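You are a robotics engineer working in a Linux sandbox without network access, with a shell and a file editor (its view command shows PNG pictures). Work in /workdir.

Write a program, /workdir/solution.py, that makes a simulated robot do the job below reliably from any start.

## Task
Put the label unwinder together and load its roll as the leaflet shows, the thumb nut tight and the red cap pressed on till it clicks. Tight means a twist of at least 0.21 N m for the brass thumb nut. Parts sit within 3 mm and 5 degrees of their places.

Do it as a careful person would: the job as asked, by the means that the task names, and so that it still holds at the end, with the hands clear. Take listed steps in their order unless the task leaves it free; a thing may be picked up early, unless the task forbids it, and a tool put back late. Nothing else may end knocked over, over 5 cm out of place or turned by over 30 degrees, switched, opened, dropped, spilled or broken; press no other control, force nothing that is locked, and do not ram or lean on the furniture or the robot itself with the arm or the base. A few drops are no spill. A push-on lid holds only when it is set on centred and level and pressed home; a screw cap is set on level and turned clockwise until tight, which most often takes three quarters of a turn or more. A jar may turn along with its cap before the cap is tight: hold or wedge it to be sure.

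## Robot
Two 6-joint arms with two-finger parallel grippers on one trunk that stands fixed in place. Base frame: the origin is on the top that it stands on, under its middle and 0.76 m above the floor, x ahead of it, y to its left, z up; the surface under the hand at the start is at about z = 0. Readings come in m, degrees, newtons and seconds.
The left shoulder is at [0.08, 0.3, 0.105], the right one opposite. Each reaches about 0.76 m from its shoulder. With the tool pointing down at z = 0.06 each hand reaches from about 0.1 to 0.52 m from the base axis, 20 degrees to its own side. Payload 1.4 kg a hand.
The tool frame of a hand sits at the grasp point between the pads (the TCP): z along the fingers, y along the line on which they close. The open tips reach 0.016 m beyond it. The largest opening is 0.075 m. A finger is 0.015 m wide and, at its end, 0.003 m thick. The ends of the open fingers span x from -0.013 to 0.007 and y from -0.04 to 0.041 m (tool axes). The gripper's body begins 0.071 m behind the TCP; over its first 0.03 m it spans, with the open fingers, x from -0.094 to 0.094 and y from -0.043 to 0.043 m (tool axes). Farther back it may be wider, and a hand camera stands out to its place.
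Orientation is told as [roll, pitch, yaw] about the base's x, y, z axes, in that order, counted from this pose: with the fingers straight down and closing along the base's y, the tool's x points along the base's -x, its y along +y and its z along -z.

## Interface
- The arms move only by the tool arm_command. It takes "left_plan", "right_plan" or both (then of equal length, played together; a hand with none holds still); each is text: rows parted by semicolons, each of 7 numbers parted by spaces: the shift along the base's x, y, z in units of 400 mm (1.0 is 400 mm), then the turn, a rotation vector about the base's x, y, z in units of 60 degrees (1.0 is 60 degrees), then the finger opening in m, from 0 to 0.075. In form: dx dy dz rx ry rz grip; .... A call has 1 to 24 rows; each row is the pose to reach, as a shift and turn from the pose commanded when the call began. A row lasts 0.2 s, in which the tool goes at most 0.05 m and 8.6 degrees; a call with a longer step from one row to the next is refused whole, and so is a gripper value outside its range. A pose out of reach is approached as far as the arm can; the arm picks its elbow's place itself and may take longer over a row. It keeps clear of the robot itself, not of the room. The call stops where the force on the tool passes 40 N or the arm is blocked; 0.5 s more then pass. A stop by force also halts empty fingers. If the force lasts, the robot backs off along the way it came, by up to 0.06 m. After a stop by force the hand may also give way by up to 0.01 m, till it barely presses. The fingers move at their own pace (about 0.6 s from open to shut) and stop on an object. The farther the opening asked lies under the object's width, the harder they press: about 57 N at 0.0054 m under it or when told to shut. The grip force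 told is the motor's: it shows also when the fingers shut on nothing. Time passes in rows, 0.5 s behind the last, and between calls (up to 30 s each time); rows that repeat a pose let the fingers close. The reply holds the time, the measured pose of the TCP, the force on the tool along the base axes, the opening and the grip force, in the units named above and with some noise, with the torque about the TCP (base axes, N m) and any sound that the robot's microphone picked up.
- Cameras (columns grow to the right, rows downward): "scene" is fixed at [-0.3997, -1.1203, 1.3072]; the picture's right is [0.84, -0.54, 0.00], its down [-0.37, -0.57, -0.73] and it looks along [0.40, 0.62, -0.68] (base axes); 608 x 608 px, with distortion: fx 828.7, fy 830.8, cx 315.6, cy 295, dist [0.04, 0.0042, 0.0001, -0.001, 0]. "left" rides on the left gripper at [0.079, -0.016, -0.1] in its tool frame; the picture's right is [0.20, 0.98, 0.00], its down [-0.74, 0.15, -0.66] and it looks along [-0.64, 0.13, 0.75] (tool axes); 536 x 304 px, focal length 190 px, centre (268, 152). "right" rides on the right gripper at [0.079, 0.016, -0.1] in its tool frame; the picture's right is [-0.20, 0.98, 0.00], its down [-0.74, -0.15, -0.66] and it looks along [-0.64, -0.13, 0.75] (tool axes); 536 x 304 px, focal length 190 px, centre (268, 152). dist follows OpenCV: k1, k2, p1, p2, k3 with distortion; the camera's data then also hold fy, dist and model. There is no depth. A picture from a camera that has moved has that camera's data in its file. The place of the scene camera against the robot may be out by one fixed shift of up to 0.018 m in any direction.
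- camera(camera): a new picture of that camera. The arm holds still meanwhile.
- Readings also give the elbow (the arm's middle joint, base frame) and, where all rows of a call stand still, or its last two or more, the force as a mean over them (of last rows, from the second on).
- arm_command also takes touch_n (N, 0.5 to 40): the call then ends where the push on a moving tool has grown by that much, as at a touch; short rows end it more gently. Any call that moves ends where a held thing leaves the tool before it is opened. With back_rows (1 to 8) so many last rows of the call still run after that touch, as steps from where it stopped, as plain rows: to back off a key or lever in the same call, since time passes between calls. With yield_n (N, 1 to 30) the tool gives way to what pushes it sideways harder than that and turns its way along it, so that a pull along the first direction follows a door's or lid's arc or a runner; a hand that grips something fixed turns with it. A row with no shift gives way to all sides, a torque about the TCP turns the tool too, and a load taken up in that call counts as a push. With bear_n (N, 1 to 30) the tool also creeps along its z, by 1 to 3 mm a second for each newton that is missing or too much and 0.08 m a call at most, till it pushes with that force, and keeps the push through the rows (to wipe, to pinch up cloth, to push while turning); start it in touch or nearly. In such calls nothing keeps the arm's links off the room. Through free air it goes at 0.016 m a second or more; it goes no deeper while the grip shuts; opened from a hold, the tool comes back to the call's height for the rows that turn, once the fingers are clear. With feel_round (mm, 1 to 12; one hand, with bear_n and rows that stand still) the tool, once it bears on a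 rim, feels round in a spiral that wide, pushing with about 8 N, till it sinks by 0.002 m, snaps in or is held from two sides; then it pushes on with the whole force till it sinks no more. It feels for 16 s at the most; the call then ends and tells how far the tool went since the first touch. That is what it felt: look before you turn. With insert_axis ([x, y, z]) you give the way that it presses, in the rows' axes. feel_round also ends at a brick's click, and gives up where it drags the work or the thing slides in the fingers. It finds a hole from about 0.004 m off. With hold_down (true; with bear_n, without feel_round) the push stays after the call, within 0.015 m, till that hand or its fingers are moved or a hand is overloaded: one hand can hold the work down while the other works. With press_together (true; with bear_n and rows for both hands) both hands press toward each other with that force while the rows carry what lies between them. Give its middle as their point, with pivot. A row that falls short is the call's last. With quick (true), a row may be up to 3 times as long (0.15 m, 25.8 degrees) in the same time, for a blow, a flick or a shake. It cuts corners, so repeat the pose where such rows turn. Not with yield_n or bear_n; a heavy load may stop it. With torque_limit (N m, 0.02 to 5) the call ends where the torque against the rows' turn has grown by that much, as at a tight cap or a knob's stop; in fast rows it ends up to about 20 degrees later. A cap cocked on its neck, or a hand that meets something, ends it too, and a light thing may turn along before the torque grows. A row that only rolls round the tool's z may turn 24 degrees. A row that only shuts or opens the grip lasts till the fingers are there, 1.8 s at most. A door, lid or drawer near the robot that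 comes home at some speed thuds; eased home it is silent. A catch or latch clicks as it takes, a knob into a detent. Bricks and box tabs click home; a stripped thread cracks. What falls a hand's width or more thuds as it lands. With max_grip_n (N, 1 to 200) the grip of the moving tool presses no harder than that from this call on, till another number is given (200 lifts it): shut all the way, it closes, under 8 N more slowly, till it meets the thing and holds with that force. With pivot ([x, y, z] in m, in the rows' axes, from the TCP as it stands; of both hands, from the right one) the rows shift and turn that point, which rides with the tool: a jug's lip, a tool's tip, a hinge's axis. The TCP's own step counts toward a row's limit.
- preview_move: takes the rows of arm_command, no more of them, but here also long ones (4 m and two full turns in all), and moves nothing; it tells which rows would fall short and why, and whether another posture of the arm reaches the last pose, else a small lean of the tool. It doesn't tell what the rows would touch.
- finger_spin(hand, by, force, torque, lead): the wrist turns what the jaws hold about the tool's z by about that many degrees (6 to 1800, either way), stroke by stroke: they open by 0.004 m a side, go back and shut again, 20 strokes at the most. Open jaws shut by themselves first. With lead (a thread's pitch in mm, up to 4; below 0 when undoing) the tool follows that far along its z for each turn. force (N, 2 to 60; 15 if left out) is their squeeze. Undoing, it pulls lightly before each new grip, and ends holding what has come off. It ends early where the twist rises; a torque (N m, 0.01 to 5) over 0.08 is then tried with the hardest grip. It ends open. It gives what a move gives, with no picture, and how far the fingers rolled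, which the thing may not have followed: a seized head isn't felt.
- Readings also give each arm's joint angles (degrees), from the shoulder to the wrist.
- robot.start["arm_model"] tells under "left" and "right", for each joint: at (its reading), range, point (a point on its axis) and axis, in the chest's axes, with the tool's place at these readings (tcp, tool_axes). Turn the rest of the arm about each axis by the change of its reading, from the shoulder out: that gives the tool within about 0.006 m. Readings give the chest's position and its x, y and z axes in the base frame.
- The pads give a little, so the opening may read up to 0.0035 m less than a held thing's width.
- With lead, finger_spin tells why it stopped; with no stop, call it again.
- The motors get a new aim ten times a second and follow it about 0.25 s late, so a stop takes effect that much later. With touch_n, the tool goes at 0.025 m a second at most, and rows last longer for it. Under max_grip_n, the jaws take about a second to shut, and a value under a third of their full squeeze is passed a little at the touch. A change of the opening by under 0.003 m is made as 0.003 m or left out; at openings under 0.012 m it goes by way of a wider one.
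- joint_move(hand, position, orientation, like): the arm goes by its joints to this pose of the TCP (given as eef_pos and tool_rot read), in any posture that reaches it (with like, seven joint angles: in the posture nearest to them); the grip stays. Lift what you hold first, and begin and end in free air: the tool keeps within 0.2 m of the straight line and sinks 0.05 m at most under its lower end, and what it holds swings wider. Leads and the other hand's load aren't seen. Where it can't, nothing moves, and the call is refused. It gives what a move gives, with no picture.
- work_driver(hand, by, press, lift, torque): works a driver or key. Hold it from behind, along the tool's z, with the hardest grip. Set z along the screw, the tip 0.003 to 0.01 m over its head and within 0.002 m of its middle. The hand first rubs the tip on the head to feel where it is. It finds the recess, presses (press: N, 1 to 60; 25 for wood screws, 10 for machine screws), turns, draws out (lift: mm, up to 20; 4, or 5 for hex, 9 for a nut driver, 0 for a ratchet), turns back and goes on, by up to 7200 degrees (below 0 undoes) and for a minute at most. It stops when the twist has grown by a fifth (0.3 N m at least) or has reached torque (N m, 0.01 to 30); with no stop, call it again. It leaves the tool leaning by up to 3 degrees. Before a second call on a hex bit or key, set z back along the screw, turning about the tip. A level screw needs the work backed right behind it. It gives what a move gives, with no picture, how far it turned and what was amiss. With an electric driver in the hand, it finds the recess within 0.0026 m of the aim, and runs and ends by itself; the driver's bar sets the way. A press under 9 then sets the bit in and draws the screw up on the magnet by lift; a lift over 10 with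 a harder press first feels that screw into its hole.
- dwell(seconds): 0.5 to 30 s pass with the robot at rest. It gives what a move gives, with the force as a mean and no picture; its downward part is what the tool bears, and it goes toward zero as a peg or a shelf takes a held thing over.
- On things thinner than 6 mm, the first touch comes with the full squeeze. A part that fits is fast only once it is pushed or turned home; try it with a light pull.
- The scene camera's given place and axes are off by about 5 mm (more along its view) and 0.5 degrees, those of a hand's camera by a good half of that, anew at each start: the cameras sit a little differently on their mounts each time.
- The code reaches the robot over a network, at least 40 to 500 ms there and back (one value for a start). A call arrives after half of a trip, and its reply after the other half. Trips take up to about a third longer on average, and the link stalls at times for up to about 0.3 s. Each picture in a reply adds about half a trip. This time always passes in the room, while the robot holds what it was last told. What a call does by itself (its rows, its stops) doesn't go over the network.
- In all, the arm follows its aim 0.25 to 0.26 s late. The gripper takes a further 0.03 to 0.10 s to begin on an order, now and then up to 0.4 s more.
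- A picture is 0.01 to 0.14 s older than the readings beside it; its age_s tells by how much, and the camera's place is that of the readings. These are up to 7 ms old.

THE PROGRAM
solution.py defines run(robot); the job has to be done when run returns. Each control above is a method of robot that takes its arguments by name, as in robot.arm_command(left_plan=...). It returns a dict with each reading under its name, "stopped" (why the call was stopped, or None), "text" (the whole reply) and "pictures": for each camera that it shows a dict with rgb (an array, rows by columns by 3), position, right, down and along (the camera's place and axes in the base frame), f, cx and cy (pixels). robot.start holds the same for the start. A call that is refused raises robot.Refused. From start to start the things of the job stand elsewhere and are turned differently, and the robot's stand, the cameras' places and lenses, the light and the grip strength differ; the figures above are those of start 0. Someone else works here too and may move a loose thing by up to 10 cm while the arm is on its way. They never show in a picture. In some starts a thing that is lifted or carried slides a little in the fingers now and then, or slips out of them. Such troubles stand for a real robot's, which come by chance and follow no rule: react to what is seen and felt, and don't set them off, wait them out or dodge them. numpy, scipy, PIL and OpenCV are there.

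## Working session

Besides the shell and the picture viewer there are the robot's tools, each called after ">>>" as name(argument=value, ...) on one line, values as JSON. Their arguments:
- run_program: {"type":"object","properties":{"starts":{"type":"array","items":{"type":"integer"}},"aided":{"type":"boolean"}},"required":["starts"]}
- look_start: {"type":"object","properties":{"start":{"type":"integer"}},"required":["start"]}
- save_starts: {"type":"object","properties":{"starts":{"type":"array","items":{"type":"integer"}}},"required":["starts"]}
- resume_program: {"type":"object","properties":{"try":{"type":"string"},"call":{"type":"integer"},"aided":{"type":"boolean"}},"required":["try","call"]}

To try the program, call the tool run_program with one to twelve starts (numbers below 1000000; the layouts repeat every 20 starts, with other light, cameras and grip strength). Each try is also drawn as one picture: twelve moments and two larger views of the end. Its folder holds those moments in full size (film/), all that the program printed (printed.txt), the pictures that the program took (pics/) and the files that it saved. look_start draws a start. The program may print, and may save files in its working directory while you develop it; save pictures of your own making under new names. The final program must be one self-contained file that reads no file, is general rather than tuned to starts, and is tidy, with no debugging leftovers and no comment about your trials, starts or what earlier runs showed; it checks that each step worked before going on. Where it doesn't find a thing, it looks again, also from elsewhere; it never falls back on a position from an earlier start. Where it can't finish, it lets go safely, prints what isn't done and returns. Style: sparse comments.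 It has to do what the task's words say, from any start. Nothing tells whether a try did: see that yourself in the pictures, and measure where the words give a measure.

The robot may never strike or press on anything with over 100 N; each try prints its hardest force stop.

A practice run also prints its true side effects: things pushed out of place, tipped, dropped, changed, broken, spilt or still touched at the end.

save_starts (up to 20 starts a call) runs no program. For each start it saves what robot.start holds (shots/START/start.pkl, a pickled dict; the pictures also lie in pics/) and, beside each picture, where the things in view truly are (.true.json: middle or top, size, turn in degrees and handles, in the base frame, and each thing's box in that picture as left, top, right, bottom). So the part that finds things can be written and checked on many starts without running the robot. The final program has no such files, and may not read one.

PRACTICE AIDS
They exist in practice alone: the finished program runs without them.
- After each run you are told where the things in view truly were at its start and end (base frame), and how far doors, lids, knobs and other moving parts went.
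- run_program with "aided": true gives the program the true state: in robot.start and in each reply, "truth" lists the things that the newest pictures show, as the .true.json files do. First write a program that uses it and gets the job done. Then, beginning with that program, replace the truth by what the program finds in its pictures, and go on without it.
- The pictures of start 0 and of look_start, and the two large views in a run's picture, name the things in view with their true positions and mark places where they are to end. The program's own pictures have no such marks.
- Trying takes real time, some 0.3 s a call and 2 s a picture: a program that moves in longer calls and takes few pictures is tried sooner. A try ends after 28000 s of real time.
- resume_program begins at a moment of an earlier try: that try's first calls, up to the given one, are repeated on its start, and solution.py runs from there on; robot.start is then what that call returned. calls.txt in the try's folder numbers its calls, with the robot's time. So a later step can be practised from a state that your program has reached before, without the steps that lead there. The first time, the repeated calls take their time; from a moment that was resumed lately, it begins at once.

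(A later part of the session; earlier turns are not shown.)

```bash
cd /workdir/dev && cat c_find.py d_hand.py
```

```text
def ground_points(shot, height, step):
    """Where the sight lines of a grid of pixels meet a level plane."""
    camera = shot.camera(shot.hand.errors.belief.mean)
    columns, rows = np.meshgrid(np.arange(2, shot.rgb.shape[1] - 2, step), np.arange(2, shot.BODY_ROW, step))
    rays = np.c_[(np.c_[columns.ravel(), rows.ravel()] - shot.centre) / shot.focal, np.ones(columns.size)]
    rays = rays @ camera[:3, :3].T
    rays = rays[unit(rays)[:, 2] < -0.3]
    return camera[:3, 3] + rays * (height - camera[2, 3]) / rays[:, 2:]


def spun(points, angles):
    """The points turned about z by each of the angles."""
    cos, sin = np.cos(angles)[:, None], np.sin(angles)[:, None]
    x, y, z = points.T
    return np.stack([cos * x - sin * y, sin * x + cos * y, z + 0 * cos], axis=-1).astype(np.float32)


def peaks(scores, places, apart, count):
    chosen, scores = [], scores.copy()
    while len(chosen) < count and len(scores) and scores.max() > 0:
        chosen.append(scores.argmax())
        scores[np.linalg.norm(places - places[chosen[-1]], axis=1) < apart] = 0
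    return chosen


def open_view(shot):
    """A picture that is 1 where the room shows and 0 on the hand."""
    rows, columns = np.mgrid[0:shot.rgb.shape[0]:2, 0:shot.rgb.shape[1]:2] + 1.0
    rays = np.c_[(np.c_[columns.ravel(), rows.ravel()] - shot.centre) / shot.focal, np.ones(rows.size)]
    clear = shot.clear(rays * 0.3, shot.hand.errors.belief.mean).reshape(rows.shape)
    return cv2.resize(clear.astype(np.float32), shot.rgb.shape[1::-1], interpolation=cv2.INTER_NEAREST)


def plate_candidates(shot, count=4):
    """Poses at which a bright rectangle of the plate's size stands out from the top."""
    to_camera = inverse(shot.camera(shot.hand.errors.belief.mean)).astype(np.float32)
    grey, view = cv2.GaussianBlur(np.log(shot.rgb.mean(axis=2) + 10), (0, 0), 1.5), open_view(shot)
    places = ground_points(shot, PLATE_TOP, 5)
    places = places[np.linalg.norm(places - inverse(to_camera)[:3, 3], axis=1) < 0.6].astype(np.float32)
    rim = np.array([[x, y, 0] for x in np.linspace(-0.8, 0.8, 6) for y in (-1, 1)]
                   + [[x, y, 0] for x in (-1, 1) for y in np.linspace(-0.7, 0.7, 4)]) * np.r_[PLATE_HALF, 0]
    outward = np.where(np.abs(rim) >= np.r_[PLATE_HALF, 1] - 1e-6, np.sign(rim), 0) * 9 * MM
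    yaws, scores = np.arange(0, 180, 6) * DEG, []
    for inner, outer in zip(spun(rim - outward, yaws), spun(rim + outward, yaws)):
        inner, outer = (shot.pixels(apply(to_camera, places[:, None] + ring)) for ring in (inner, outer))
        seen = shot.sample(inner, view) * shot.sample(outer, view)
        step = np.clip((shot.sample(inner, grey) - shot.sample(outer, grey)) / 0.6, -1, 1)
        scores.append((np.where(seen > 0.5, step - 0.3, 0)).mean(axis=1))
    scores = np.array(scores)
    return [frame(places[i] * [1, 1, 0], rot(UP * yaws[scores[:, i].argmax()]))
            for i in peaks(scores.max(axis=0), places, 0.04, count)]


def edge_tensor(shot):
    """Per pixel, how clearly an edge runs there, as the cosine and sine of twice its normal's angle."""
    smooth = cv2.GaussianBlur(np.log(shot.rgb + 25), (0, 0), 0.9)
    across, down = (cv2.Sobel(smooth, cv2.CV_32F, *order) / 8 for order in ((1, 0), (0, 1)))
    xx, yy, xy = (cv2.GaussianBlur(term.mean(axis=2), (0, 0), 0.6)
                  for term in (across * across, down * down, across * down))
    return np.dstack([xx - yy, 2 * xy]) / (xx + yy + 0.025 ** 2)[..., None]


def face_ring(part, steepness):
    """Points on the face that shows from this steeply along the axis, or else half way along the part."""
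    inner = part.sections[1, 0] if len(part.sections) > 1 else part.bore * 1.15
    height = np.interp(steepness, [-0.35, 0.35], part.sections[0, 1:])
    return np.array([(part.radius + inner) / 2 * heading(angle) + height * UP for angle in np.arange(8) * np.pi / 4])


def template(part, eye):
    """Forty points on the edges that show from the eye, and as many a little further along these edges."""
    points, tangents = part.outline(eye).arrays()[:2]
    seen = ~np.any([behind_cylinder(points, eye, axis, radius - 0.3 * MM, low + 0.2 * MM, high - 0.2 * MM)
                    for axis, radius, low, high in part.solids], axis=0)
    chosen = np.flatnonzero(seen)[np.linspace(0, seen.sum() - 1, 40).astype(int)]
    return points[chosen], (points + tangents * MM)[chosen]


def part_scores(shot, part, spots, attitudes):
    """How well the part's outline and colour show at each spot, for each attitude as seen from along x."""
    def project(batch, offsets):
        facing = np.arctan2(eye[1] - batch[:, 1], eye[0] - batch[:, 0])
        return shot.pixels(apply(to_camera, batch[:, None] + spun(offsets, facing)))

    def rate(batch, pose):
        local_eye = apply(inverse(pose), [np.median(level_gap(batch, eye)), 0, eye[2] - batch[0, 2]])
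        steepness = 0.0 if part.reversible and pose[2, 2] < 0.7 else unit(local_eye)[2]
        score, ring = np.zeros(len(batch)), project(batch, apply(pose, face_ring(part, steepness)))
        shows = shot.sample(ring, view) > 0.5
        colour = (shot.sample(ring) * shows[..., None]).sum(axis=1) / np.maximum(shows.sum(axis=1), 1)[:, None]
        likely = part.looks_right(colour, bleached=True) & (shows.sum(axis=1) >= 4)
        if not likely.any():
            return score
        batch, colour = batch[likely], colour[likely]
        pixels, ahead = (project(batch, apply(pose, points)) for points in template(part, local_eye))
        u, v = np.moveaxis(unit(ahead - pixels), -1, 0)
        edges = shot.sample(pixels, tensor)
        match = (edges[..., 0] * (v * v - u * u) - edges[..., 1] * 2 * u * v) * shot.sample(pixels, view)
        score[likely] = match.mean(axis=1) * np.where(part.looks_right(colour), 1, 0.85)
        if abs(steepness) > 0.35:
            middle = shot.sample(project(batch, apply(pose, [part.height * (steepness > 0) * UP])))[:, 0]
            darkness = np.clip(2 * (1 - (middle.mean(axis=1) + 5) / (colour.mean(axis=1) + 5)), 0, 1)
            score[likely] *= 1 - 0.4 * (darkness if part.blind and steepness > 0 else 1 - darkness)
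        return score

    camera = shot.camera(shot.hand.errors.belief.mean)
    to_camera, eye = inverse(camera).astype(np.float32), camera[:3, 3]
    view, tensor = open_view(shot) * shot.of_interest, edge_tensor(shot)
    batches = np.array_split(spots.astype(np.float32), len(spots) // 8000 + 1)
    return np.array([np.concatenate([rate(batch, part.resting(np.zeros(3), axes)) for batch in batches])
                     for axes in attitudes])


def facing(shot, spot):
    eye = shot.camera(shot.hand.errors.belief.mean)[:3, 3]
    return rot(UP * np.arctan2(*(eye - spot)[1::-1]))


def part_candidates(shot, part, spots, attitudes, count=3):
    """The poses at which the part shows best, each with a score."""
    if len(spots):
        scores = part_scores(shot, part, spots, attitudes)
        for i in peaks(scores.max(axis=0), spots, part.radius, count):
            yield scores[:, i].max(), part.resting(spots[i], facing(shot, spots[i]) @ attitudes[scores[:, i].argmax()])


def best_poses(shots, part, spot, attitudes):
    """For each attitude, the pose near the spot at which the part shows best in all pictures, with its score."""
    grid = np.moveaxis(np.mgrid[-7:8, -7:8, -6:7], 0, -1) * MM + spot
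    spots, total = grid.reshape(-1, 3), 0.0
    for shot in shots:
        scores = part_scores(shot, part, spots, facing(shot, spot).T @ attitudes).reshape(-1, *grid.shape[:3])
        total = total + (scores + maximum_filter(scores, (1, 3, 3, 3))).reshape(len(attitudes), -1) / 2 / len(shots)
    return [(scores.max(), part.resting(spots[scores.argmax()], axes)) for scores, axes in zip(total, attitudes)]


def posts_show(shot, pose):
    """How clearly the spindle and the post's foot stand out from a plate at this pose."""
    x = shot.hand.errors.belief.mean
    view, total = inverse(shot.camera(x)) @ pose, 0.0
    for axis, radius, heights in [(SPINDLE[:2], 4 * MM, (0.02, 0.05)), (POST[:2], 8 * MM, (0.016, 0.024))]:
        side = unit(np.cross(inverse(view)[:3, 3] - np.r_[axis, 0], UP)) * (radius + 4 * MM)
        points = apply(view, [[np.r_[axis, z] + k * side for k in (-1, 0, 1)] for z in np.linspace(*heights, 6)])
        grey = np.log(shot.sample(shot.pixels(points)).mean(axis=2) + 10)
        seen = shot.clear(points.reshape(-1, 3), x).reshape(-1, 3).all(axis=1)
        total += np.mean(np.clip(np.abs(grey[:, ::2] - grey[:, 1:2]).min(axis=1), 0, 0.3) * seen)
    return total


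def busyness(shot, spots, radius):
    """How many edges show on the top round each of the spots; 1 where it cannot be seen."""
    disc = np.array([[x, y, 0] for x in np.linspace(-1, 1, 31) for y in np.linspace(-1, 1, 31) if np.hypot(x, y) <= 1])
    pixels = shot.pixels(apply(inverse(shot.camera(shot.hand.errors.belief.mean)), spots[:, None] + disc * radius))
    edges = np.linalg.norm(shot.sample(pixels, edge_tensor(shot)), axis=-1) > 0.6
    shows = shot.sample(pixels, open_view(shot)) > 0.5
    return np.where(shows.mean(axis=1) > 0.6, (edges & shows).sum(axis=1) / (shows.sum(axis=1) + 1), 1.0)


def changes(shot, earlier, part):
    """A picture that is 1 at the part's first place and where an earlier shot from the same pose looks different."""
    x, top = shot.hand.errors.belief.mean, ground_points(shot, 0.01, 40)
    warp = cv2.findHomography(*(each.pixels(apply(inverse(each.camera(x)), top)) for each in (earlier, shot)))[0]
    aligned = cv2.warpPerspective(earlier.rgb, warp, shot.rgb.shape[1::-1], borderMode=cv2.BORDER_REPLICATE)
    now, *befores = (cv2.GaussianBlur(np.log(rgb + 25), (0, 0), 0.9) for rgb in (shot.rgb, aligned, earlier.rgb))
    now -= np.median(now - befores[0], axis=(0, 1))
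    excess = np.min([np.maximum(now - cv2.dilate(before, None), cv2.erode(before, None) - now).max(axis=2)
                     for before in befores], axis=0)
    mask, home = (excess > 0.1).astype(np.float32), apply(inverse(shot.camera(x)), part.home + part.centre)
    if home[2] > 0.05:
        radius = shot.focal * np.hypot(part.radius, part.height / 2) / home[2]
        cv2.circle(mask, shot.pixels(home).astype(int).tolist(), int(radius), 1, cv2.FILLED)
    return cv2.dilate(mask, cv2.getStructuringElement(cv2.MORPH_ELLIPSE, (11, 11)))


def between(start, end, share):
    turn = rotvec(end[:3, :3] @ start[:3, :3].T)
    return frame(start[:3, 3] + share * (end[:3, 3] - start[:3, 3]), rot(share * turn) @ start[:3, :3])


def gap(start, end):
    """The distance and the angle between two poses."""
    return np.linalg.norm(end[:3, 3] - start[:3, 3]), np.linalg.norm(rotvec(end[:3, :3] @ start[:3, :3].T))


def level_gap(first, second):
    return np.linalg.norm((first - second)[..., :2], axis=-1)


def raised(pose, height):
    return frame(UP * height) @ pose


def above(pose, rise):
    """The pose on the way up from a tool pose; a steep lean is eased as it goes."""
    lean = np.arctan2(-pose[2, 0], -pose[2, 2])
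    eased = (np.clip(lean, 0, 25 * DEG) - lean) * np.interp(rise, [0.025, 0.12], [0, 1])
    return raised(pose, rise) @ frame(axes=rot([0, -eased, 0]))


def leeway(pose):
    """How high above the pose the hand is free to turn and travel."""
    return 0.06 if gap(above(pose, 0.12), pose)[1] < 6 * DEG else 0.12


class Hand:
    """One arm. Poses given to it are true poses; it works out the readings that go with them."""

    OPEN = 0.075
    HEIGHT = 0.15

    def __init__(self, robot, belief, side):
        self.robot, self.belief, self.side = robot, belief, side
        self.chain, self.errors = Chain(robot.start, side), ArmErrors(belief, side)
        self.grip, self.held, self.sounds, self.album = self.OPEN, None, "", []
        self.rest = self.polar_pose(0.18, -50 * DEG if side == "right" else 0.0, 0.175, 9 * DEG)
        self.note(robot.start)

    def reading(self, name):
        return np.array(self.reply[f"{self.side}_{name}"], float)

    def note(self, reply):
        """Takes in a reply. Returns why the call was stopped, or None."""
        self.reply = reply
        self.angles, self.opening = self.reading("joint angles")[JOINTS] * DEG, float(self.reading("opening"))
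        axes = Rotation.from_euler("xyz", self.reading("tool_rot"), degrees=True).as_matrix() @ tool_axes(0)
        self.posture = Posture(self.chain, self.angles, frame(self.reading("eef_pos"), axes))
        self.errors.moved_to(self.angles)
        self.sounds += f" {reply.get('heard') or ''}"
        if self.held and self.opening < min(self.held.width, self.held.span(self.pose())) - 6 * MM:
            part, self.held = self.held, None
            part.lose(part.position())
            raise Setback(f"the {part.name} slipped out of the fingers")
        return reply.get("stopped")

    def shoot(self):
        shot = Shot(self.robot.camera(camera=self.side)["pictures"][self.side], self)
        self.posture = shot.posture
        return shot

    def pose(self, x=None):
        return self.errors.tool(self.posture, self.belief.mean if x is None else x)

    def reading_for(self, goal):
        read = goal @ inverse(self.pose()) @ self.posture.read
        distance, angle = gap(self.posture.read, read)
        if distance > 0.01 or angle > 2 * DEG:
            for _ in range(2):
                posture = Posture(self.chain, self.chain.solve(read, 0.0)[0], read)
                read = goal @ inverse(self.errors.tool(posture, self.belief.mean)) @ read
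        return read

    def reaches(self, goal):
        """Whether the joints allow the pose, with the gripper and its camera clear of the shoulder."""
        read = self.reading_for(goal)
        camera = (read @ self.errors.nominal_mount)[:3, 3] - self.chain.root
        radius, bearing = self.chain.polar(read[:3, 3])
        sideways, nearest = abs(read[:3, 1] @ heading(bearing)), np.interp(read[2, 3], [0.05, 0.14], [0.134, 0.105])
        return (np.hypot(np.hypot(*camera[:2]), max(camera[2] - 0.105, 0)) > 0.096
                and radius > np.interp(sideways, [0.68, 0.87], [0.1, nearest])
                and self.chain.solve(read, 4 * DEG)[1])

    def lean(self):
        """The lean at which the held part is upright."""
        upright = self.held.local(self.belief.mean)[:3, 2]
        return np.arctan2(-upright[0], -upright[2])

    def height(self):
        """The height at which the hand and what it holds pass over spindle and post."""
        if not self.held:
            return self.HEIGHT
        ends = apply(self.held.local(self.belief.mean), [0 * UP, self.held.height * UP])
        return max(self.HEIGHT, 0.128 + ends[:, 2].max())

    def carrying_lean(self):
        return self.lean() if 0 < self.lean() < 36 * DEG else 0.0

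    def holds_aslant(self):
        return (tool_axes(0, self.carrying_lean()) @ self.held.local(self.belief.mean)[:3, 2])[2] < np.cos(10 * DEG)

    def command(self, reads, **options):
        now = self.posture.read
        rows = [np.r_[(read[:3, 3] - now[:3, 3]) / 0.4, rotvec(read[:3, :3] @ now[:3, :3].T) / (60 * DEG), self.grip]
                for read in reads]
        plan = "; ".join(" ".join(f"{value:.5f}" for value in row) for row in rows)
        return self.note(self.robot.arm_command(**{f"{self.side}_plan": plan}, **options))

    def follow(self, goals, step=0.035, **options):
        """Goes through the poses in straight lines. Returns why it was stopped, or None."""
        corners, stopped = [self.reading_for(goal) for goal in goals], None
        while corners and not stopped:
            rows, last = [], self.posture.read
            while corners and len(rows) < 24:
                distance, angle = gap(last, corners[0])
                count = max(1, int(np.ceil(max(distance / step, angle / (8 * DEG)))))
                new = [between(last, corners[0], (i + 1) / count) for i in range(count)]
                if len(rows) + count <= 24:
                    last = corners.pop(0)
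                rows = (rows + new)[:24]
            stopped = self.command(rows, **options)
        return stopped

    def go(self, goal, tolerance=2 * MM, **options):
        for count in range(3):
            stopped = self.follow([goal], **options)
            distance, angle = gap(self.pose(), goal)
            if stopped or (count > 0 and distance > 0.01):
                raise Setback(f"the {self.side} arm was held up")
            if distance < tolerance and angle < 0.7 * DEG:
                break

    def rise(self, height, step=0.02):
        return self.follow([raised(self.pose(), height)], step)

    def sink(self, depth):
        """Goes straight down. The soft arm falls behind where it meets something; then it returns False."""
        start, asked = self.pose()[2, 3], 0.0
        while start - self.pose()[2, 3] < depth - 0.7 * MM:
            sunk = start - self.pose()[2, 3]
            step = np.clip(depth - sunk, 1.5 * MM, 7.5 * MM)
            if asked - sunk > 6 * MM or self.rise(-step, 4 * MM):
                return False
            asked += step
        return True

    def press(self, force, rows, **options):
        down = (self.posture.read @ inverse(self.pose()))[:3, :3] @ -UP
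        self.command([self.posture.read] * rows, bear_n=force, insert_axis=[float(v) for v in down], **options)

    def set_grip(self, opening, **options):
        self.grip = float(np.clip(opening, 0, self.OPEN))
        self.command([self.posture.read] * 4, **options)

    def close_on(self, span, force):
        """Shuts the fingers. Returns whether they stopped on something that wide."""
        self.set_grip(0, max_grip_n=force)
        return -4 * MM < self.opening - span < 1.4 * MM

    def twist(self):
        """The mean torque against a clockwise turn of the tool."""
        self.note(self.robot.dwell(seconds=1.0))
        return -self.reading("wrist_torque") @ self.posture.read[:3, 2]

    def polar_pose(self, radius, bearing, height, lean, swivel=0.0):
        return frame(self.chain.root + radius * heading(bearing) + height * UP, tool_axes(bearing + swivel, lean))

    def aloft(self, radius, bearing):
        radius = np.clip(radius, 0.17, 0.46)
        if not self.held:
            return self.polar_pose(radius, bearing, 0.175, np.interp(radius, [0.2, 0.46], [9, 26]) * DEG)
        lean = max(self.carrying_lean(), np.interp(radius, [0.27, 0.46], [2, 22]) * DEG)
        return self.polar_pose(radius, bearing, self.height(), lean)

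    def vantage(self, radius, bearing, least_lean=0.0, swivel=0.0):
        """A pose to look down from, clear of all that stands on the top."""
        radius, least_lean = np.clip(radius, 0.12, 0.36), self.carrying_lean() if self.held else least_lean
        poses = (self.polar_pose(radius, bearing, self.height(), least_lean + more * DEG, swivel)
                 for more in range(0, 30, 4))
        return next(filter(self.reaches, poses), self.aloft(radius, bearing))

    def route(self, goal):
        """Up, in towards the shoulder, round and out again."""
        start, high = self.pose(), self.height() - (0.008 if self.held else 0.015)
        (radius, bearing), (end_radius, end_bearing) = (self.chain.polar(pose[:3, 3]) for pose in (start, goal))
        if min(start[2, 3], goal[2, 3]) > high and gap(start, goal)[0] < 0.12:
            return [goal]
        path = [self.aloft(radius, bearing)] if start[2, 3] < (high if self.held else 0.16) else []
        turn = end_bearing - bearing
        if abs(turn) > 20 * DEG:
            inner = min(max(radius, end_radius), 0.27)
            path += [self.aloft(inner, b) for b in np.linspace(bearing, end_bearing, int(abs(turn) / 0.4) + 2)]
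        if goal[2, 3] < high:
            path.append(self.aloft(end_radius, end_bearing))
        return path + [goal]

    def travel(self, goal):
        stopped = self.follow(self.route(goal), 0.025 if self.held else 0.035)
        if stopped:
            raise Setback(f"the {self.side} arm was stopped on its way: {stopped}")
        distance, angle = gap(self.pose(), goal)
        if distance > 5 * MM or angle > 1.5 * DEG:
            self.follow([goal])
```

```bash
cd /workdir/dev && cat e_job.py z_dev.py
```

```text
GREY = [(-0.3, 0.3), (-0.35, 0.4)]
BLUE = [(-1.5, -0.05), (0.25, 1.5)]
ORANGE = [(0.25, 1.5), (-2, -0.15)]
BRASS = [(0, 0.55), (-2, -0.25)]
RED = [(0.45, 3), (-0.4, 0.4)]

# Heights of a part's underside: at the rim it has to get over, where it is let go, and where it belongs.
Seat = namedtuple("Seat", "peg rim release rest")


class Scene:
    """What is known about the things, kept up to date from the hand cameras."""

    def __init__(self, belief):
        self.belief = belief
        self.base, self.landmark = Base(belief, "base"), None
        self.collar = Part(belief, "brake collar", [(16.7, 0, 12)], 4.1, GREY,
                           Seat(SPINDLE, 0.107, 0.029, PLATE_TOP), tilts=[90])
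        self.blue = Part(belief, "blue hub flange", [(48.4, 0, 3), (12.2, 3, 24), (10.1, 24, 26)], 4.1, BLUE,
                         Seat(SPINDLE, 0.107, 0.028, 0.026), gripped=1)
        self.roll = Part(belief, "label roll", [(29.1, 0, 42)], 12.6, GREY,
                         Seat(SPINDLE, 0.052, 0.031, 0.029), tilts=[90])
        self.orange = Part(belief, "orange top flange", [(48.4, 0, 3), (15.9, 3, 16.8)], 4.1, ORANGE,
                           Seat(SPINDLE, 0.107, 0.073, 0.071), gripped=1)
        self.nut = Part(belief, "thumb nut", [(14.1, 4.3, 16), (8, 0, 4.3)], 4.1, BRASS,
                        Seat(SPINDLE, 0.107, 0.097, 0.088), tilts=[180, 90])
        self.roller = Part(belief, "guide roller", [(10.9, 0, 50)], 3, GREY,
                           Seat(POST, 0.087, 0.028, FOOT_TOP), tilts=[90, 72])
        self.cap = Part(belief, "red cap", [(8.9, 0, 13), (6.1, 15.5, 16)], 3.8, RED,
                        Seat(POST, 0.087, 0.082, 0.078), tilts=[180, 90, 135], blind=True)
        self.parts = [self.collar, self.blue, self.roll, self.orange, self.nut, self.roller, self.cap]
        self.flanges = [self.blue, self.orange]
        self.small_parts = [self.roll, self.roller, self.collar, self.nut, self.cap]

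    def known(self):
        return [thing for thing in [self.base] + self.parts
                if not thing.lost and not (thing.parent is self.base and self.base.lost)]

    def missing_beside(self, thing):
        """The lost parts that are kept in one tray with the thing."""
        return [part for tray in (self.flanges, self.small_parts) if thing in tray for part in tray
                if part.lost or part is thing]

    def fit(self, shot, thing, reach, guess=None):
        return Fit(self.belief, shot, thing, self.known(), reach, guess)

    def support(self, shot, thing):
        return Trace(shot, thing, self.known(), self.belief.mean, 1.5).support(self.belief.mean)

    def blur(self, shot, thing):
        """How far the thing may lie from where it is expected in the picture, in pixels."""
        x, index = self.belief.mean, np.r_[shot.hand.errors.index, thing.variables()]
        probes = np.vstack([thing.outline(UP).arrays()[0][::15], np.zeros(3)])
        expected = shot.pixels(apply(shot.view(thing, x), probes))
        inside = (np.abs(expected - shot.centre) < shot.centre).all(axis=1)
        values, vectors = np.linalg.eigh(self.belief.cov[np.ix_(index, index)])
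        spread = np.zeros(len(probes))
        for value, vector in zip(values, vectors.T):
            nudged = x.copy()
            nudged[index] += vector * np.sqrt(max(value, 0)) / 10
            spread += np.sum((shot.pixels(apply(shot.view(thing, nudged), probes)) - expected) ** 2, axis=1) * 100
        return np.sqrt(np.median(spread[inside])) if inside.any() else 0.0

    def in_view(self, shot, thing, share, distance):
        x = self.belief.mean
        return (np.linalg.norm(shot.view(thing, x)[:3, 3]) < distance
                and Trace(shot, thing, self.known(), x, 1.5).share > share)

    def coloured_right(self, shot, part, x, bleached):
        view = shot.view(part, x)
        points = apply(view, face_ring(part, unit(inverse(view)[:3, 3])[2]))
        seen = shot.clear(points, x)
        colours = shot.sample(shot.pixels(points[None]))[0, seen]
        return seen.sum() < 2 or part.looks_right(np.median(colours, axis=0), bleached)

    def convincing(self, shot, thing, fit, expected_here):
        if thing is self.base:
            enough = fit.support > 0.7 if expected_here else fit.support > 0.9 and fit.share > 0.55
        elif self.coloured_right(shot, thing, fit.x, bleached=False):
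            enough = fit.support > (0.5 if expected_here else 0.68)
        else:
            enough = (fit.support > (0.65 if expected_here else 0.85)
                      and self.coloured_right(shot, thing, fit.x, bleached=True))
        return enough and fit.surprise < 5

    def candidates(self, shot, thing, fallen=False):
        """Poses at which the picture may show the thing."""
        if thing is self.base:
            return plate_candidates(shot)
        floors = {TRAY_FLOOR} | {top for top, _ in self.ledges(np.zeros((1, 3)), thing)}
        height = min(thing.height, thing.radius) if fallen else thing.height
        spots = np.vstack([ground_points(shot, floor + height, 2 if fallen else 1.5) for floor in floors]) - height * UP
        tops = np.max([np.where(inside, top, TRAY_FLOOR) for top, inside in self.ledges(spots, thing)]
                      + [np.full(len(spots), TRAY_FLOOR)], axis=0)
        eye, poses = shot.camera(self.belief.mean)[:3, 3], []
        spots = spots[(np.abs(spots[:, 2] - tops) < 0.1 * MM)
                      & (np.linalg.norm(spots - eye, axis=1) < (0.4 if fallen else 0.55))]
        attitudes = thing.attitudes(4 * MM) if fallen else [np.eye(3)]
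        for score, pose in part_candidates(shot, thing, spots, attitudes, 8 if fallen else 3):
            debug('cand', thing.name, score, pose[:3, 3], pose[:3, 2])
            if score > (0.27 if fallen else 0.42) and not self.hidden(shot, thing.spot(pose) + height * UP, thing):
                poses.append(pose)
        return poses

    def hidden(self, shot, point, part):
        """Whether a point of the part would lie in or behind another thing."""
        eye = shot.camera(self.belief.mean)[:3, 3]
        return any(behind_cylinder(apply(inverse(other.pose()), [point]), apply(inverse(other.pose()), eye), *solid)[0]
                   for other in self.known() if other is not part and other.parent is not shot.hand
                   for solid in other.solids)

    def ledges(self, places, part):
        """The plate and the flanges on it, each as its height and which of the places lie over it."""
        if not self.base.lost:
            yield PLATE_TOP, self.base.distance(places) == 0
            for flange in self.flanges:
                if flange.parent is self.base and flange is not part:
                    yield flange.seat.rest + 3 * MM, level_gap(places, flange.position()) < flange.radius

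    def track(self, shot, thing):
        """Fits a thing where it is expected."""
        reach = np.clip(2.5 * self.blur(shot, thing), 2.5, 14)
        sure, fit = reach < 6, self.fit(shot, thing, reach)
        if fit.surprise > 4 and fit.support > 0.75:
            self.belief.loosen(thing.index[:3], np.array([3, 3, 0 if thing is self.base else 2]) * MM)
            fit = self.fit(shot, thing, reach)
        if not sure and not self.convincing(shot, thing, fit, sure):
            for pose in self.candidates(shot, thing):
                shift = ((apply(pose, thing.centre) - thing.middle()) * [1, 1, 0]) @ thing.anchor[:3, :3]
                if np.linalg.norm(shift) < 0.07:
                    guess = self.belief.mean.copy()
                    guess[thing.index[:3]] += shift
                    fit = max(fit, self.fit(shot, thing, 12 if thing is self.base else 4, guess),
                              key=lambda option: option.support)
        good = self.convincing(shot, thing, fit, sure)
        debug('track', shot, thing, fit, good, reach)
        if good:
            fit.accept()
            if thing.only_seen_from is None or np.linalg.norm(shot.camera(fit.x)[:3, 3] - thing.only_seen_from) > 0.025:
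                thing.only_seen_from = None
                thing.seen_by.add(shot.hand.side)
        elif fit.support < 0.35 and fit.share > 0.6 and sure:
            thing.lost = True
        return good

    def track_landmark(self, shot):
        """Fits the collar or flange on the spindle, which pins the base down where little of its plate shows."""
        part = self.landmark
        if part is None or self.base.lost or not self.in_view(shot, part, 0.12, 0.3):
            return False
        fit = self.fit(shot, part, np.clip(2.5 * self.blur(shot, part), 2.5, 6))
        good = fit.support > 0.6 and fit.surprise < 4
        debug('track', shot, part, fit, good, 77)
        if good:
            fit.accept()
        return good

    def track_held(self, shot, part):
        """Fits a held part, which may have slid or turned between the pads."""
        best = steady = self.fit(shot, part, max(2.5, 2.5 * self.blur(shot, part)))
        if steady.support < 0.8:
            saved = self.belief.cov.copy()
            self.belief.loosen(part.index, np.array([3 * MM, 0.2 * MM, 4 * MM, 0.3 * DEG, 5 * DEG, 0]))
            for slide, turn in [(slide, turn) for slide in (0, -5 * MM) for turn in (0, 9 * DEG, -9 * DEG)]:
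                guess = self.belief.mean.copy()
                guess[part.index] += [-turn * part.height / 2, 0, slide, 0, turn, 0]
                fit = self.fit(shot, part, 5, guess)
                if fit.support > max(best.support, steady.support + 0.1):
                    best = fit
            self.belief.cov = saved
        debug('track', shot, part, best, best.support > 0.5, 0 if best is steady else 99)
        if best.support > 0.5:
            best.accept()
        return best.support > 0.5

    def height_on_peg(self, shot, part):
        """Fits a part on its peg at whichever height it shows best. Returns that height, or None."""
        def fit_at(height):
            self.mount(part, height)
            return self.fit(shot, part, 2)

        def support_at(height):
            self.mount(part, height)
            return self.support(shot, part)

        heights = np.arange(part.seat.rest, part.seat.peg[2] + 2 * MM, MM)
        likely = peaks(np.array([support_at(height) for height in heights]), heights[:, None], 1.5 * MM, 3)
        fit = fit_at(heights[max([0] + likely, key=lambda i: fit_at(heights[i]).support + 0.08 * (i == 0))])
        good = fit.support > 0.55 and self.coloured_right(shot, part, fit.x, bleached=True)
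        debug('peg', shot, part, fit, good, 2)
        return part.local(fit.x)[2, 3] if good else None

    def mount(self, part, height, play=(0.5, 0.5, 0.8)):
        part.put(frame(np.r_[part.seat.peg[:2], height]), np.array(play) * MM, parent=self.base)

    def settle(self, part):
        self.mount(part, part.seat.rest, (0.25, 0.25, 0.25))
        if part is self.collar or part in self.flanges:
            self.landmark = part

    def adopt(self, shot, thing, poses, reach):
        """Takes the first of the poses for a lost thing that the picture bears out."""
        saved = self.belief.mean.copy(), self.belief.cov.copy(), dict(vars(thing))
        for pose in poses:
            if thing is self.base:
                thing.put(pose, [0.04, 0.04, 0], spin=10 * DEG)
            else:
                thing.put(pose, [0.04, 0.04, 2.5 * MM])
            fit = self.fit(shot, thing, reach)
            good = self.convincing(shot, thing, fit, False)
            debug('adopt', shot, thing, fit, good, reach)
            if good:
                fit.accept()
                thing.only_seen_from = shot.camera(fit.x)[:3, 3]
                return True
        self.belief.mean, self.belief.cov = saved[:2]
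        vars(thing).update(saved[2])
        return False

    def examine(self, shots, part, guesses, views):
        """Takes for a fallen part what the pictures bear out best among guessed spots, each with its attitudes."""
        belief = self.belief
        prior = belief.mean, belief.cov
        outcomes, part.lost = [(0.0, part.anchor, *prior)], True
        for spot, attitudes in guesses:
            top = spot + min(part.height, part.radius) * UP
            showing = [shot for shot in shots if shot.covers(top, prior[0]) and not self.hidden(shot, top, part)][-4:]
            for score, pose in best_poses(showing, part, spot, attitudes) if len(showing) >= views else ():
                belief.mean, belief.cov = (array.copy() for array in prior)
                part.put(pose, 3 * MM, 4 * DEG, 8 * DEG * (abs(pose[2, 2]) < 0.7))
                for shot in showing:
                    self.fit(shot, part, 2.3).accept()
                score += np.mean([self.support(shot, part) for shot in showing])
                debug('way', score, part.pose())
                # On its side or upside down, more of a part's edges are faint, most so brass on brass.
                score += 0 if part.upright() else 0.32 if part is self.nut else 0.2
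                if score > 1.1:
                    outcomes.append((score, pose, belief.mean, belief.cov))
                belief.mean, belief.cov = prior
        rating, part.anchor, belief.mean, belief.cov = max(outcomes, key=lambda outcome: outcome[0])
        part.lost = not rating
        debug('examine', part.name, rating, part.middle(), part.pose()[:3, 2])
        return not part.lost

    def detect(self, shot, thing):
        base = self.base
        if thing is not base:
            return self.adopt(shot, thing, self.candidates(shot, thing), 3)
        ways = [frame(axes=rot(UP * turn)) for turn in (0, np.pi)]
        options = [pose @ way for pose in self.candidates(shot, base) for way in ways[:2 if self.landmark else 1]]
        if not self.adopt(shot, base, options, 12):
            return False
        poses, scores = [base.pose() @ way for way in ways], []
        for pose in poses:
            base.put(pose, 0.0)
            mounted = [part for part in self.parts if part.parent is base]
            scores.append(posts_show(shot, pose) + sum(self.support(shot, part) for part in mounted))
        debug('posts', scores)
        base.lost = True
        return abs(scores[1] - scores[0]) > 0.12 and self.adopt(shot, base, [poses[np.argmax(scores)]], 2)

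    def update(self, shot, wanted=()):
        """Tracks all that the picture shows and searches it for the wanted things. Returns those seen."""
        base = self.base
        seen = [thing for thing in self.known() if thing.parent is None
                and self.in_view(shot, thing, *((0.2, 0.42) if thing is base else (0.4, 0.38)))
                and self.track(shot, thing)]
        if self.track_landmark(shot) and base not in seen:
            seen.append(base)
        return seen + [thing for thing in wanted if thing not in seen and self.detect(shot, thing)]


import pickle, time
np.set_printoptions(suppress=True, linewidth=200)
TRUE = {'base': 'unwinder base', 'label roll': 'blank label roll', 'thumb nut': 'brass thumb nut', 'red cap': 'red post cap'}
DEV = {'T': {}, 'n': 0, 'draw': True, 'log': [], 'k': 0}


import builtins
def print(*a):
    with open('debug.txt', 'a') as f: builtins.print(*a, file=f)
    if str(a[0]).startswith(('Not done', 'The unwinder')): builtins.print(*a)


class Logged:
    def __init__(s, robot):
        s.r = robot; s.start = robot.start; s.Refused = robot.Refused; DEV['log'].append(('start', {}, robot.start)); s.note(robot.start)
    def note(s, o):
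        for t in o.get('truth') or []: DEV['T'][t['name']] = t
    def __getattr__(s, name):
        if name.startswith('__') or name == 'r': raise AttributeError(name)
        def call(**k):
            o = getattr(s.r, name)(**k); DEV['n'] += 1; s.note(o)
            DEV['log'].append((name, k, o if name != 'camera' else {**o, 'pictures': {c: {a: b for a, b in p.items() if a != 'rgb'} for c, p in o['pictures'].items()}}))
            opts = {a: (np.round(b, 3).tolist() if not isinstance(b, (str, bool)) else b) for a, b in k.items() if not a.endswith('_plan')}
            if name != 'camera' and (o['stopped'] or opts or o.get('heard')):
                h = k.get('hand') or ('left' if 'left_plan' in k else 'right')
                extra = [l for l in o['text'].split('\n') if l.strip() and not l.startswith(('left_', 'right_', 't:', 'chest', 'left joints', 'right joints', 'stopped in'))]
                print('#%d' % DEV['n'], name, opts, 't', o['t'], 'F', o[h + '_ft_force'], 'M', o[h + '_wrist_torque'], 'op', o[h + '_opening'], o[h + '_finger_force'], 'STOP', o['stopped'], extra)
            return o
        return call
    def __getstate__(s): return {}


def mm(v): return (np.asarray(v) * 1e3).round(1)


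def debug(kind, *a):
    n = '#%d' % DEV['n']
    if kind in ('track', 'adopt', 'peg'):
        shot, thing, fit, good, reach = a; P = thing.pose(fit.x); t = DEV['T'].get(TRUE.get(thing.name, thing.name))
        print(n, kind, thing.name, 'OK' if good else 'FAIL', 'sup %.2f sh %.2f su %.1f re %.1f' % (fit.support, fit.share, fit.surprise, reach), mm(P[:3, 3]), 'true', t and t['centre'], t and t.get('tilt', ''), *(['inhand', mm(thing.local(fit.x)[:3, 3]), (fit.x[thing.index[3:5]] / DEG).round(1)] if isinstance(thing.parent, Hand) else []))
        if DEV['draw'] and (not good or thing.parent is not None):
            k = 3; im = cv2.resize((255 * (shot.rgb[:, :, ::-1] / 255) ** .7).astype(np.uint8), None, fx=k, fy=k, interpolation=cv2.INTER_CUBIC)
            for th, tr in [(thing, fit.trace)]:
                for p, e, st in zip(shot.pixels(apply(shot.view(th, fit.x), tr.points)), tr.misses(fit.x), tr.strength):
                    cv2.circle(im, tuple(int(v) for v in np.round((p * k - .5) * 16)), 12, (0, 255, 0) if abs(e) < .9 and st > 2 else (0, 0, 255), -1, cv2.LINE_AA, 4)
            cv2.imwrite('fit_%03d_%s.jpg' % (DEV['n'], thing.name.split()[-1]), im)
    elif kind == 'way':
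        if a[0] > .8: print(n, 'way %.2f' % a[0], mm(a[1][:3, 3]), a[1][:3, 2].round(2))
    elif kind == 'examine':
        t = DEV['T'].get(TRUE.get(a[0], a[0])); print(n, kind, a[0], '%.2f' % a[1], mm(a[2]), a[3].round(2), 'true', t and (t['centre'], t['tilt']))
    elif kind == 'grasp':
        hand, part, goal = a; print(n, 'grasp miss (tool)', mm((inverse(goal) @ hand.pose())[:3, 3]), (rotvec((inverse(goal) @ hand.pose())[:3, :3]) / DEG).round(1), 'F', hand.reading('ft_force'))
    elif kind == 'held':
        hand, part = a; x = hand.belief.mean; print(n, 'held', part.name, mm(part.local(x)[:3, 3]), 'dx', mm(x[part.index[:3]]), (x[part.index[3:]] / DEG).round(1), 'op', hand.opening, hand.reading('finger_force'), 'F', hand.reading('ft_force'))
    elif kind in ('aim', 'low'):
        hand, part, top = a; P = part.pose(); print(n, kind, part.name, mm(P[:3, 3] - top), 'tilt', (P[:2, 2] / DEG).round(1), 'F', hand.reading('ft_force'), 'op', hand.opening)
    else:
        print(n, kind, *[v.round(3) if isinstance(v, np.ndarray) else round(v, 2) if isinstance(v, float) else v for v in a])


def flatten(o, memo=None):
    memo = {} if memo is None else memo
    if isinstance(o, Logged): return ('@robot',)
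    if type(o).__name__ in OWN:
        if id(o) in memo: return ('@ref', id(o))
        memo[id(o)] = 1
        return ('@obj', id(o), type(o).__name__, {k: flatten(v, memo) for k, v in o.__dict__.items()})
    if type(o) in (list, set, tuple): return ('@seq', type(o).__name__, [flatten(v, memo) for v in o])
    if isinstance(o, dict): return ('@dict', [(flatten(k, memo), flatten(v, memo)) for k, v in o.items()])
    return ('@val', tuple(o) if isinstance(o, Seat) else o)


def unflatten(f, robot, memo):
    if f[0] == '@robot': return robot
    if f[0] == '@ref': return memo[f[1]]
    if f[0] == '@obj':
        o = memo[f[1]] = object.__new__(globals()[f[2]])
        for k, v in f[3].items(): o.__dict__[k] = unflatten(v, robot, memo)
        return o
    if f[0] == '@seq': return {'list': list, 'set': set, 'tuple': tuple}[f[1]](unflatten(v, robot, memo) for v in f[2])
    if f[0] == '@dict': return {unflatten(k, robot, memo): unflatten(v, robot, memo) for k, v in f[1]}
    return f[1]


OWN = {'Job', 'Hand', 'Scene', 'Belief', 'Chain', 'ArmErrors', 'Posture', 'Part', 'Base', 'Thing', 'Shot'}


def checkpoint(job, name):
    if name not in ('hub', 'thumb'): return print('CHECKPOINT', name, DEV['n'])
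    print('CHECKPOINT', name, DEV['n']); pickle.dump((DEV['n'], flatten(job)), open('state_%s.pkl' % name, 'wb'))


def restore(robot, path):
    DEV['n'], f = pickle.load(open(path, 'rb')); job = unflatten(f, robot, {})
    for old, new in zip(job.scene.parts, Scene(Belief()).parts):
        old.__dict__.update({k: v for k, v in new.__dict__.items() if k not in ('belief', 'index', 'parent', 'anchor', 'lost', 'only_seen_from', 'home', 'seen_by', 'taken_from', 'may_have_fallen')})
    for hand in (job.right, job.left): hand.__dict__.setdefault('album', [])
    job.__dict__.setdefault('grasps', [])
    return job


def run(robot):
    try: experiment(Logged(robot))
    finally: pickle.dump(DEV['log'], open('log.pkl', 'wb')); print('cpu', time.process_time())
```

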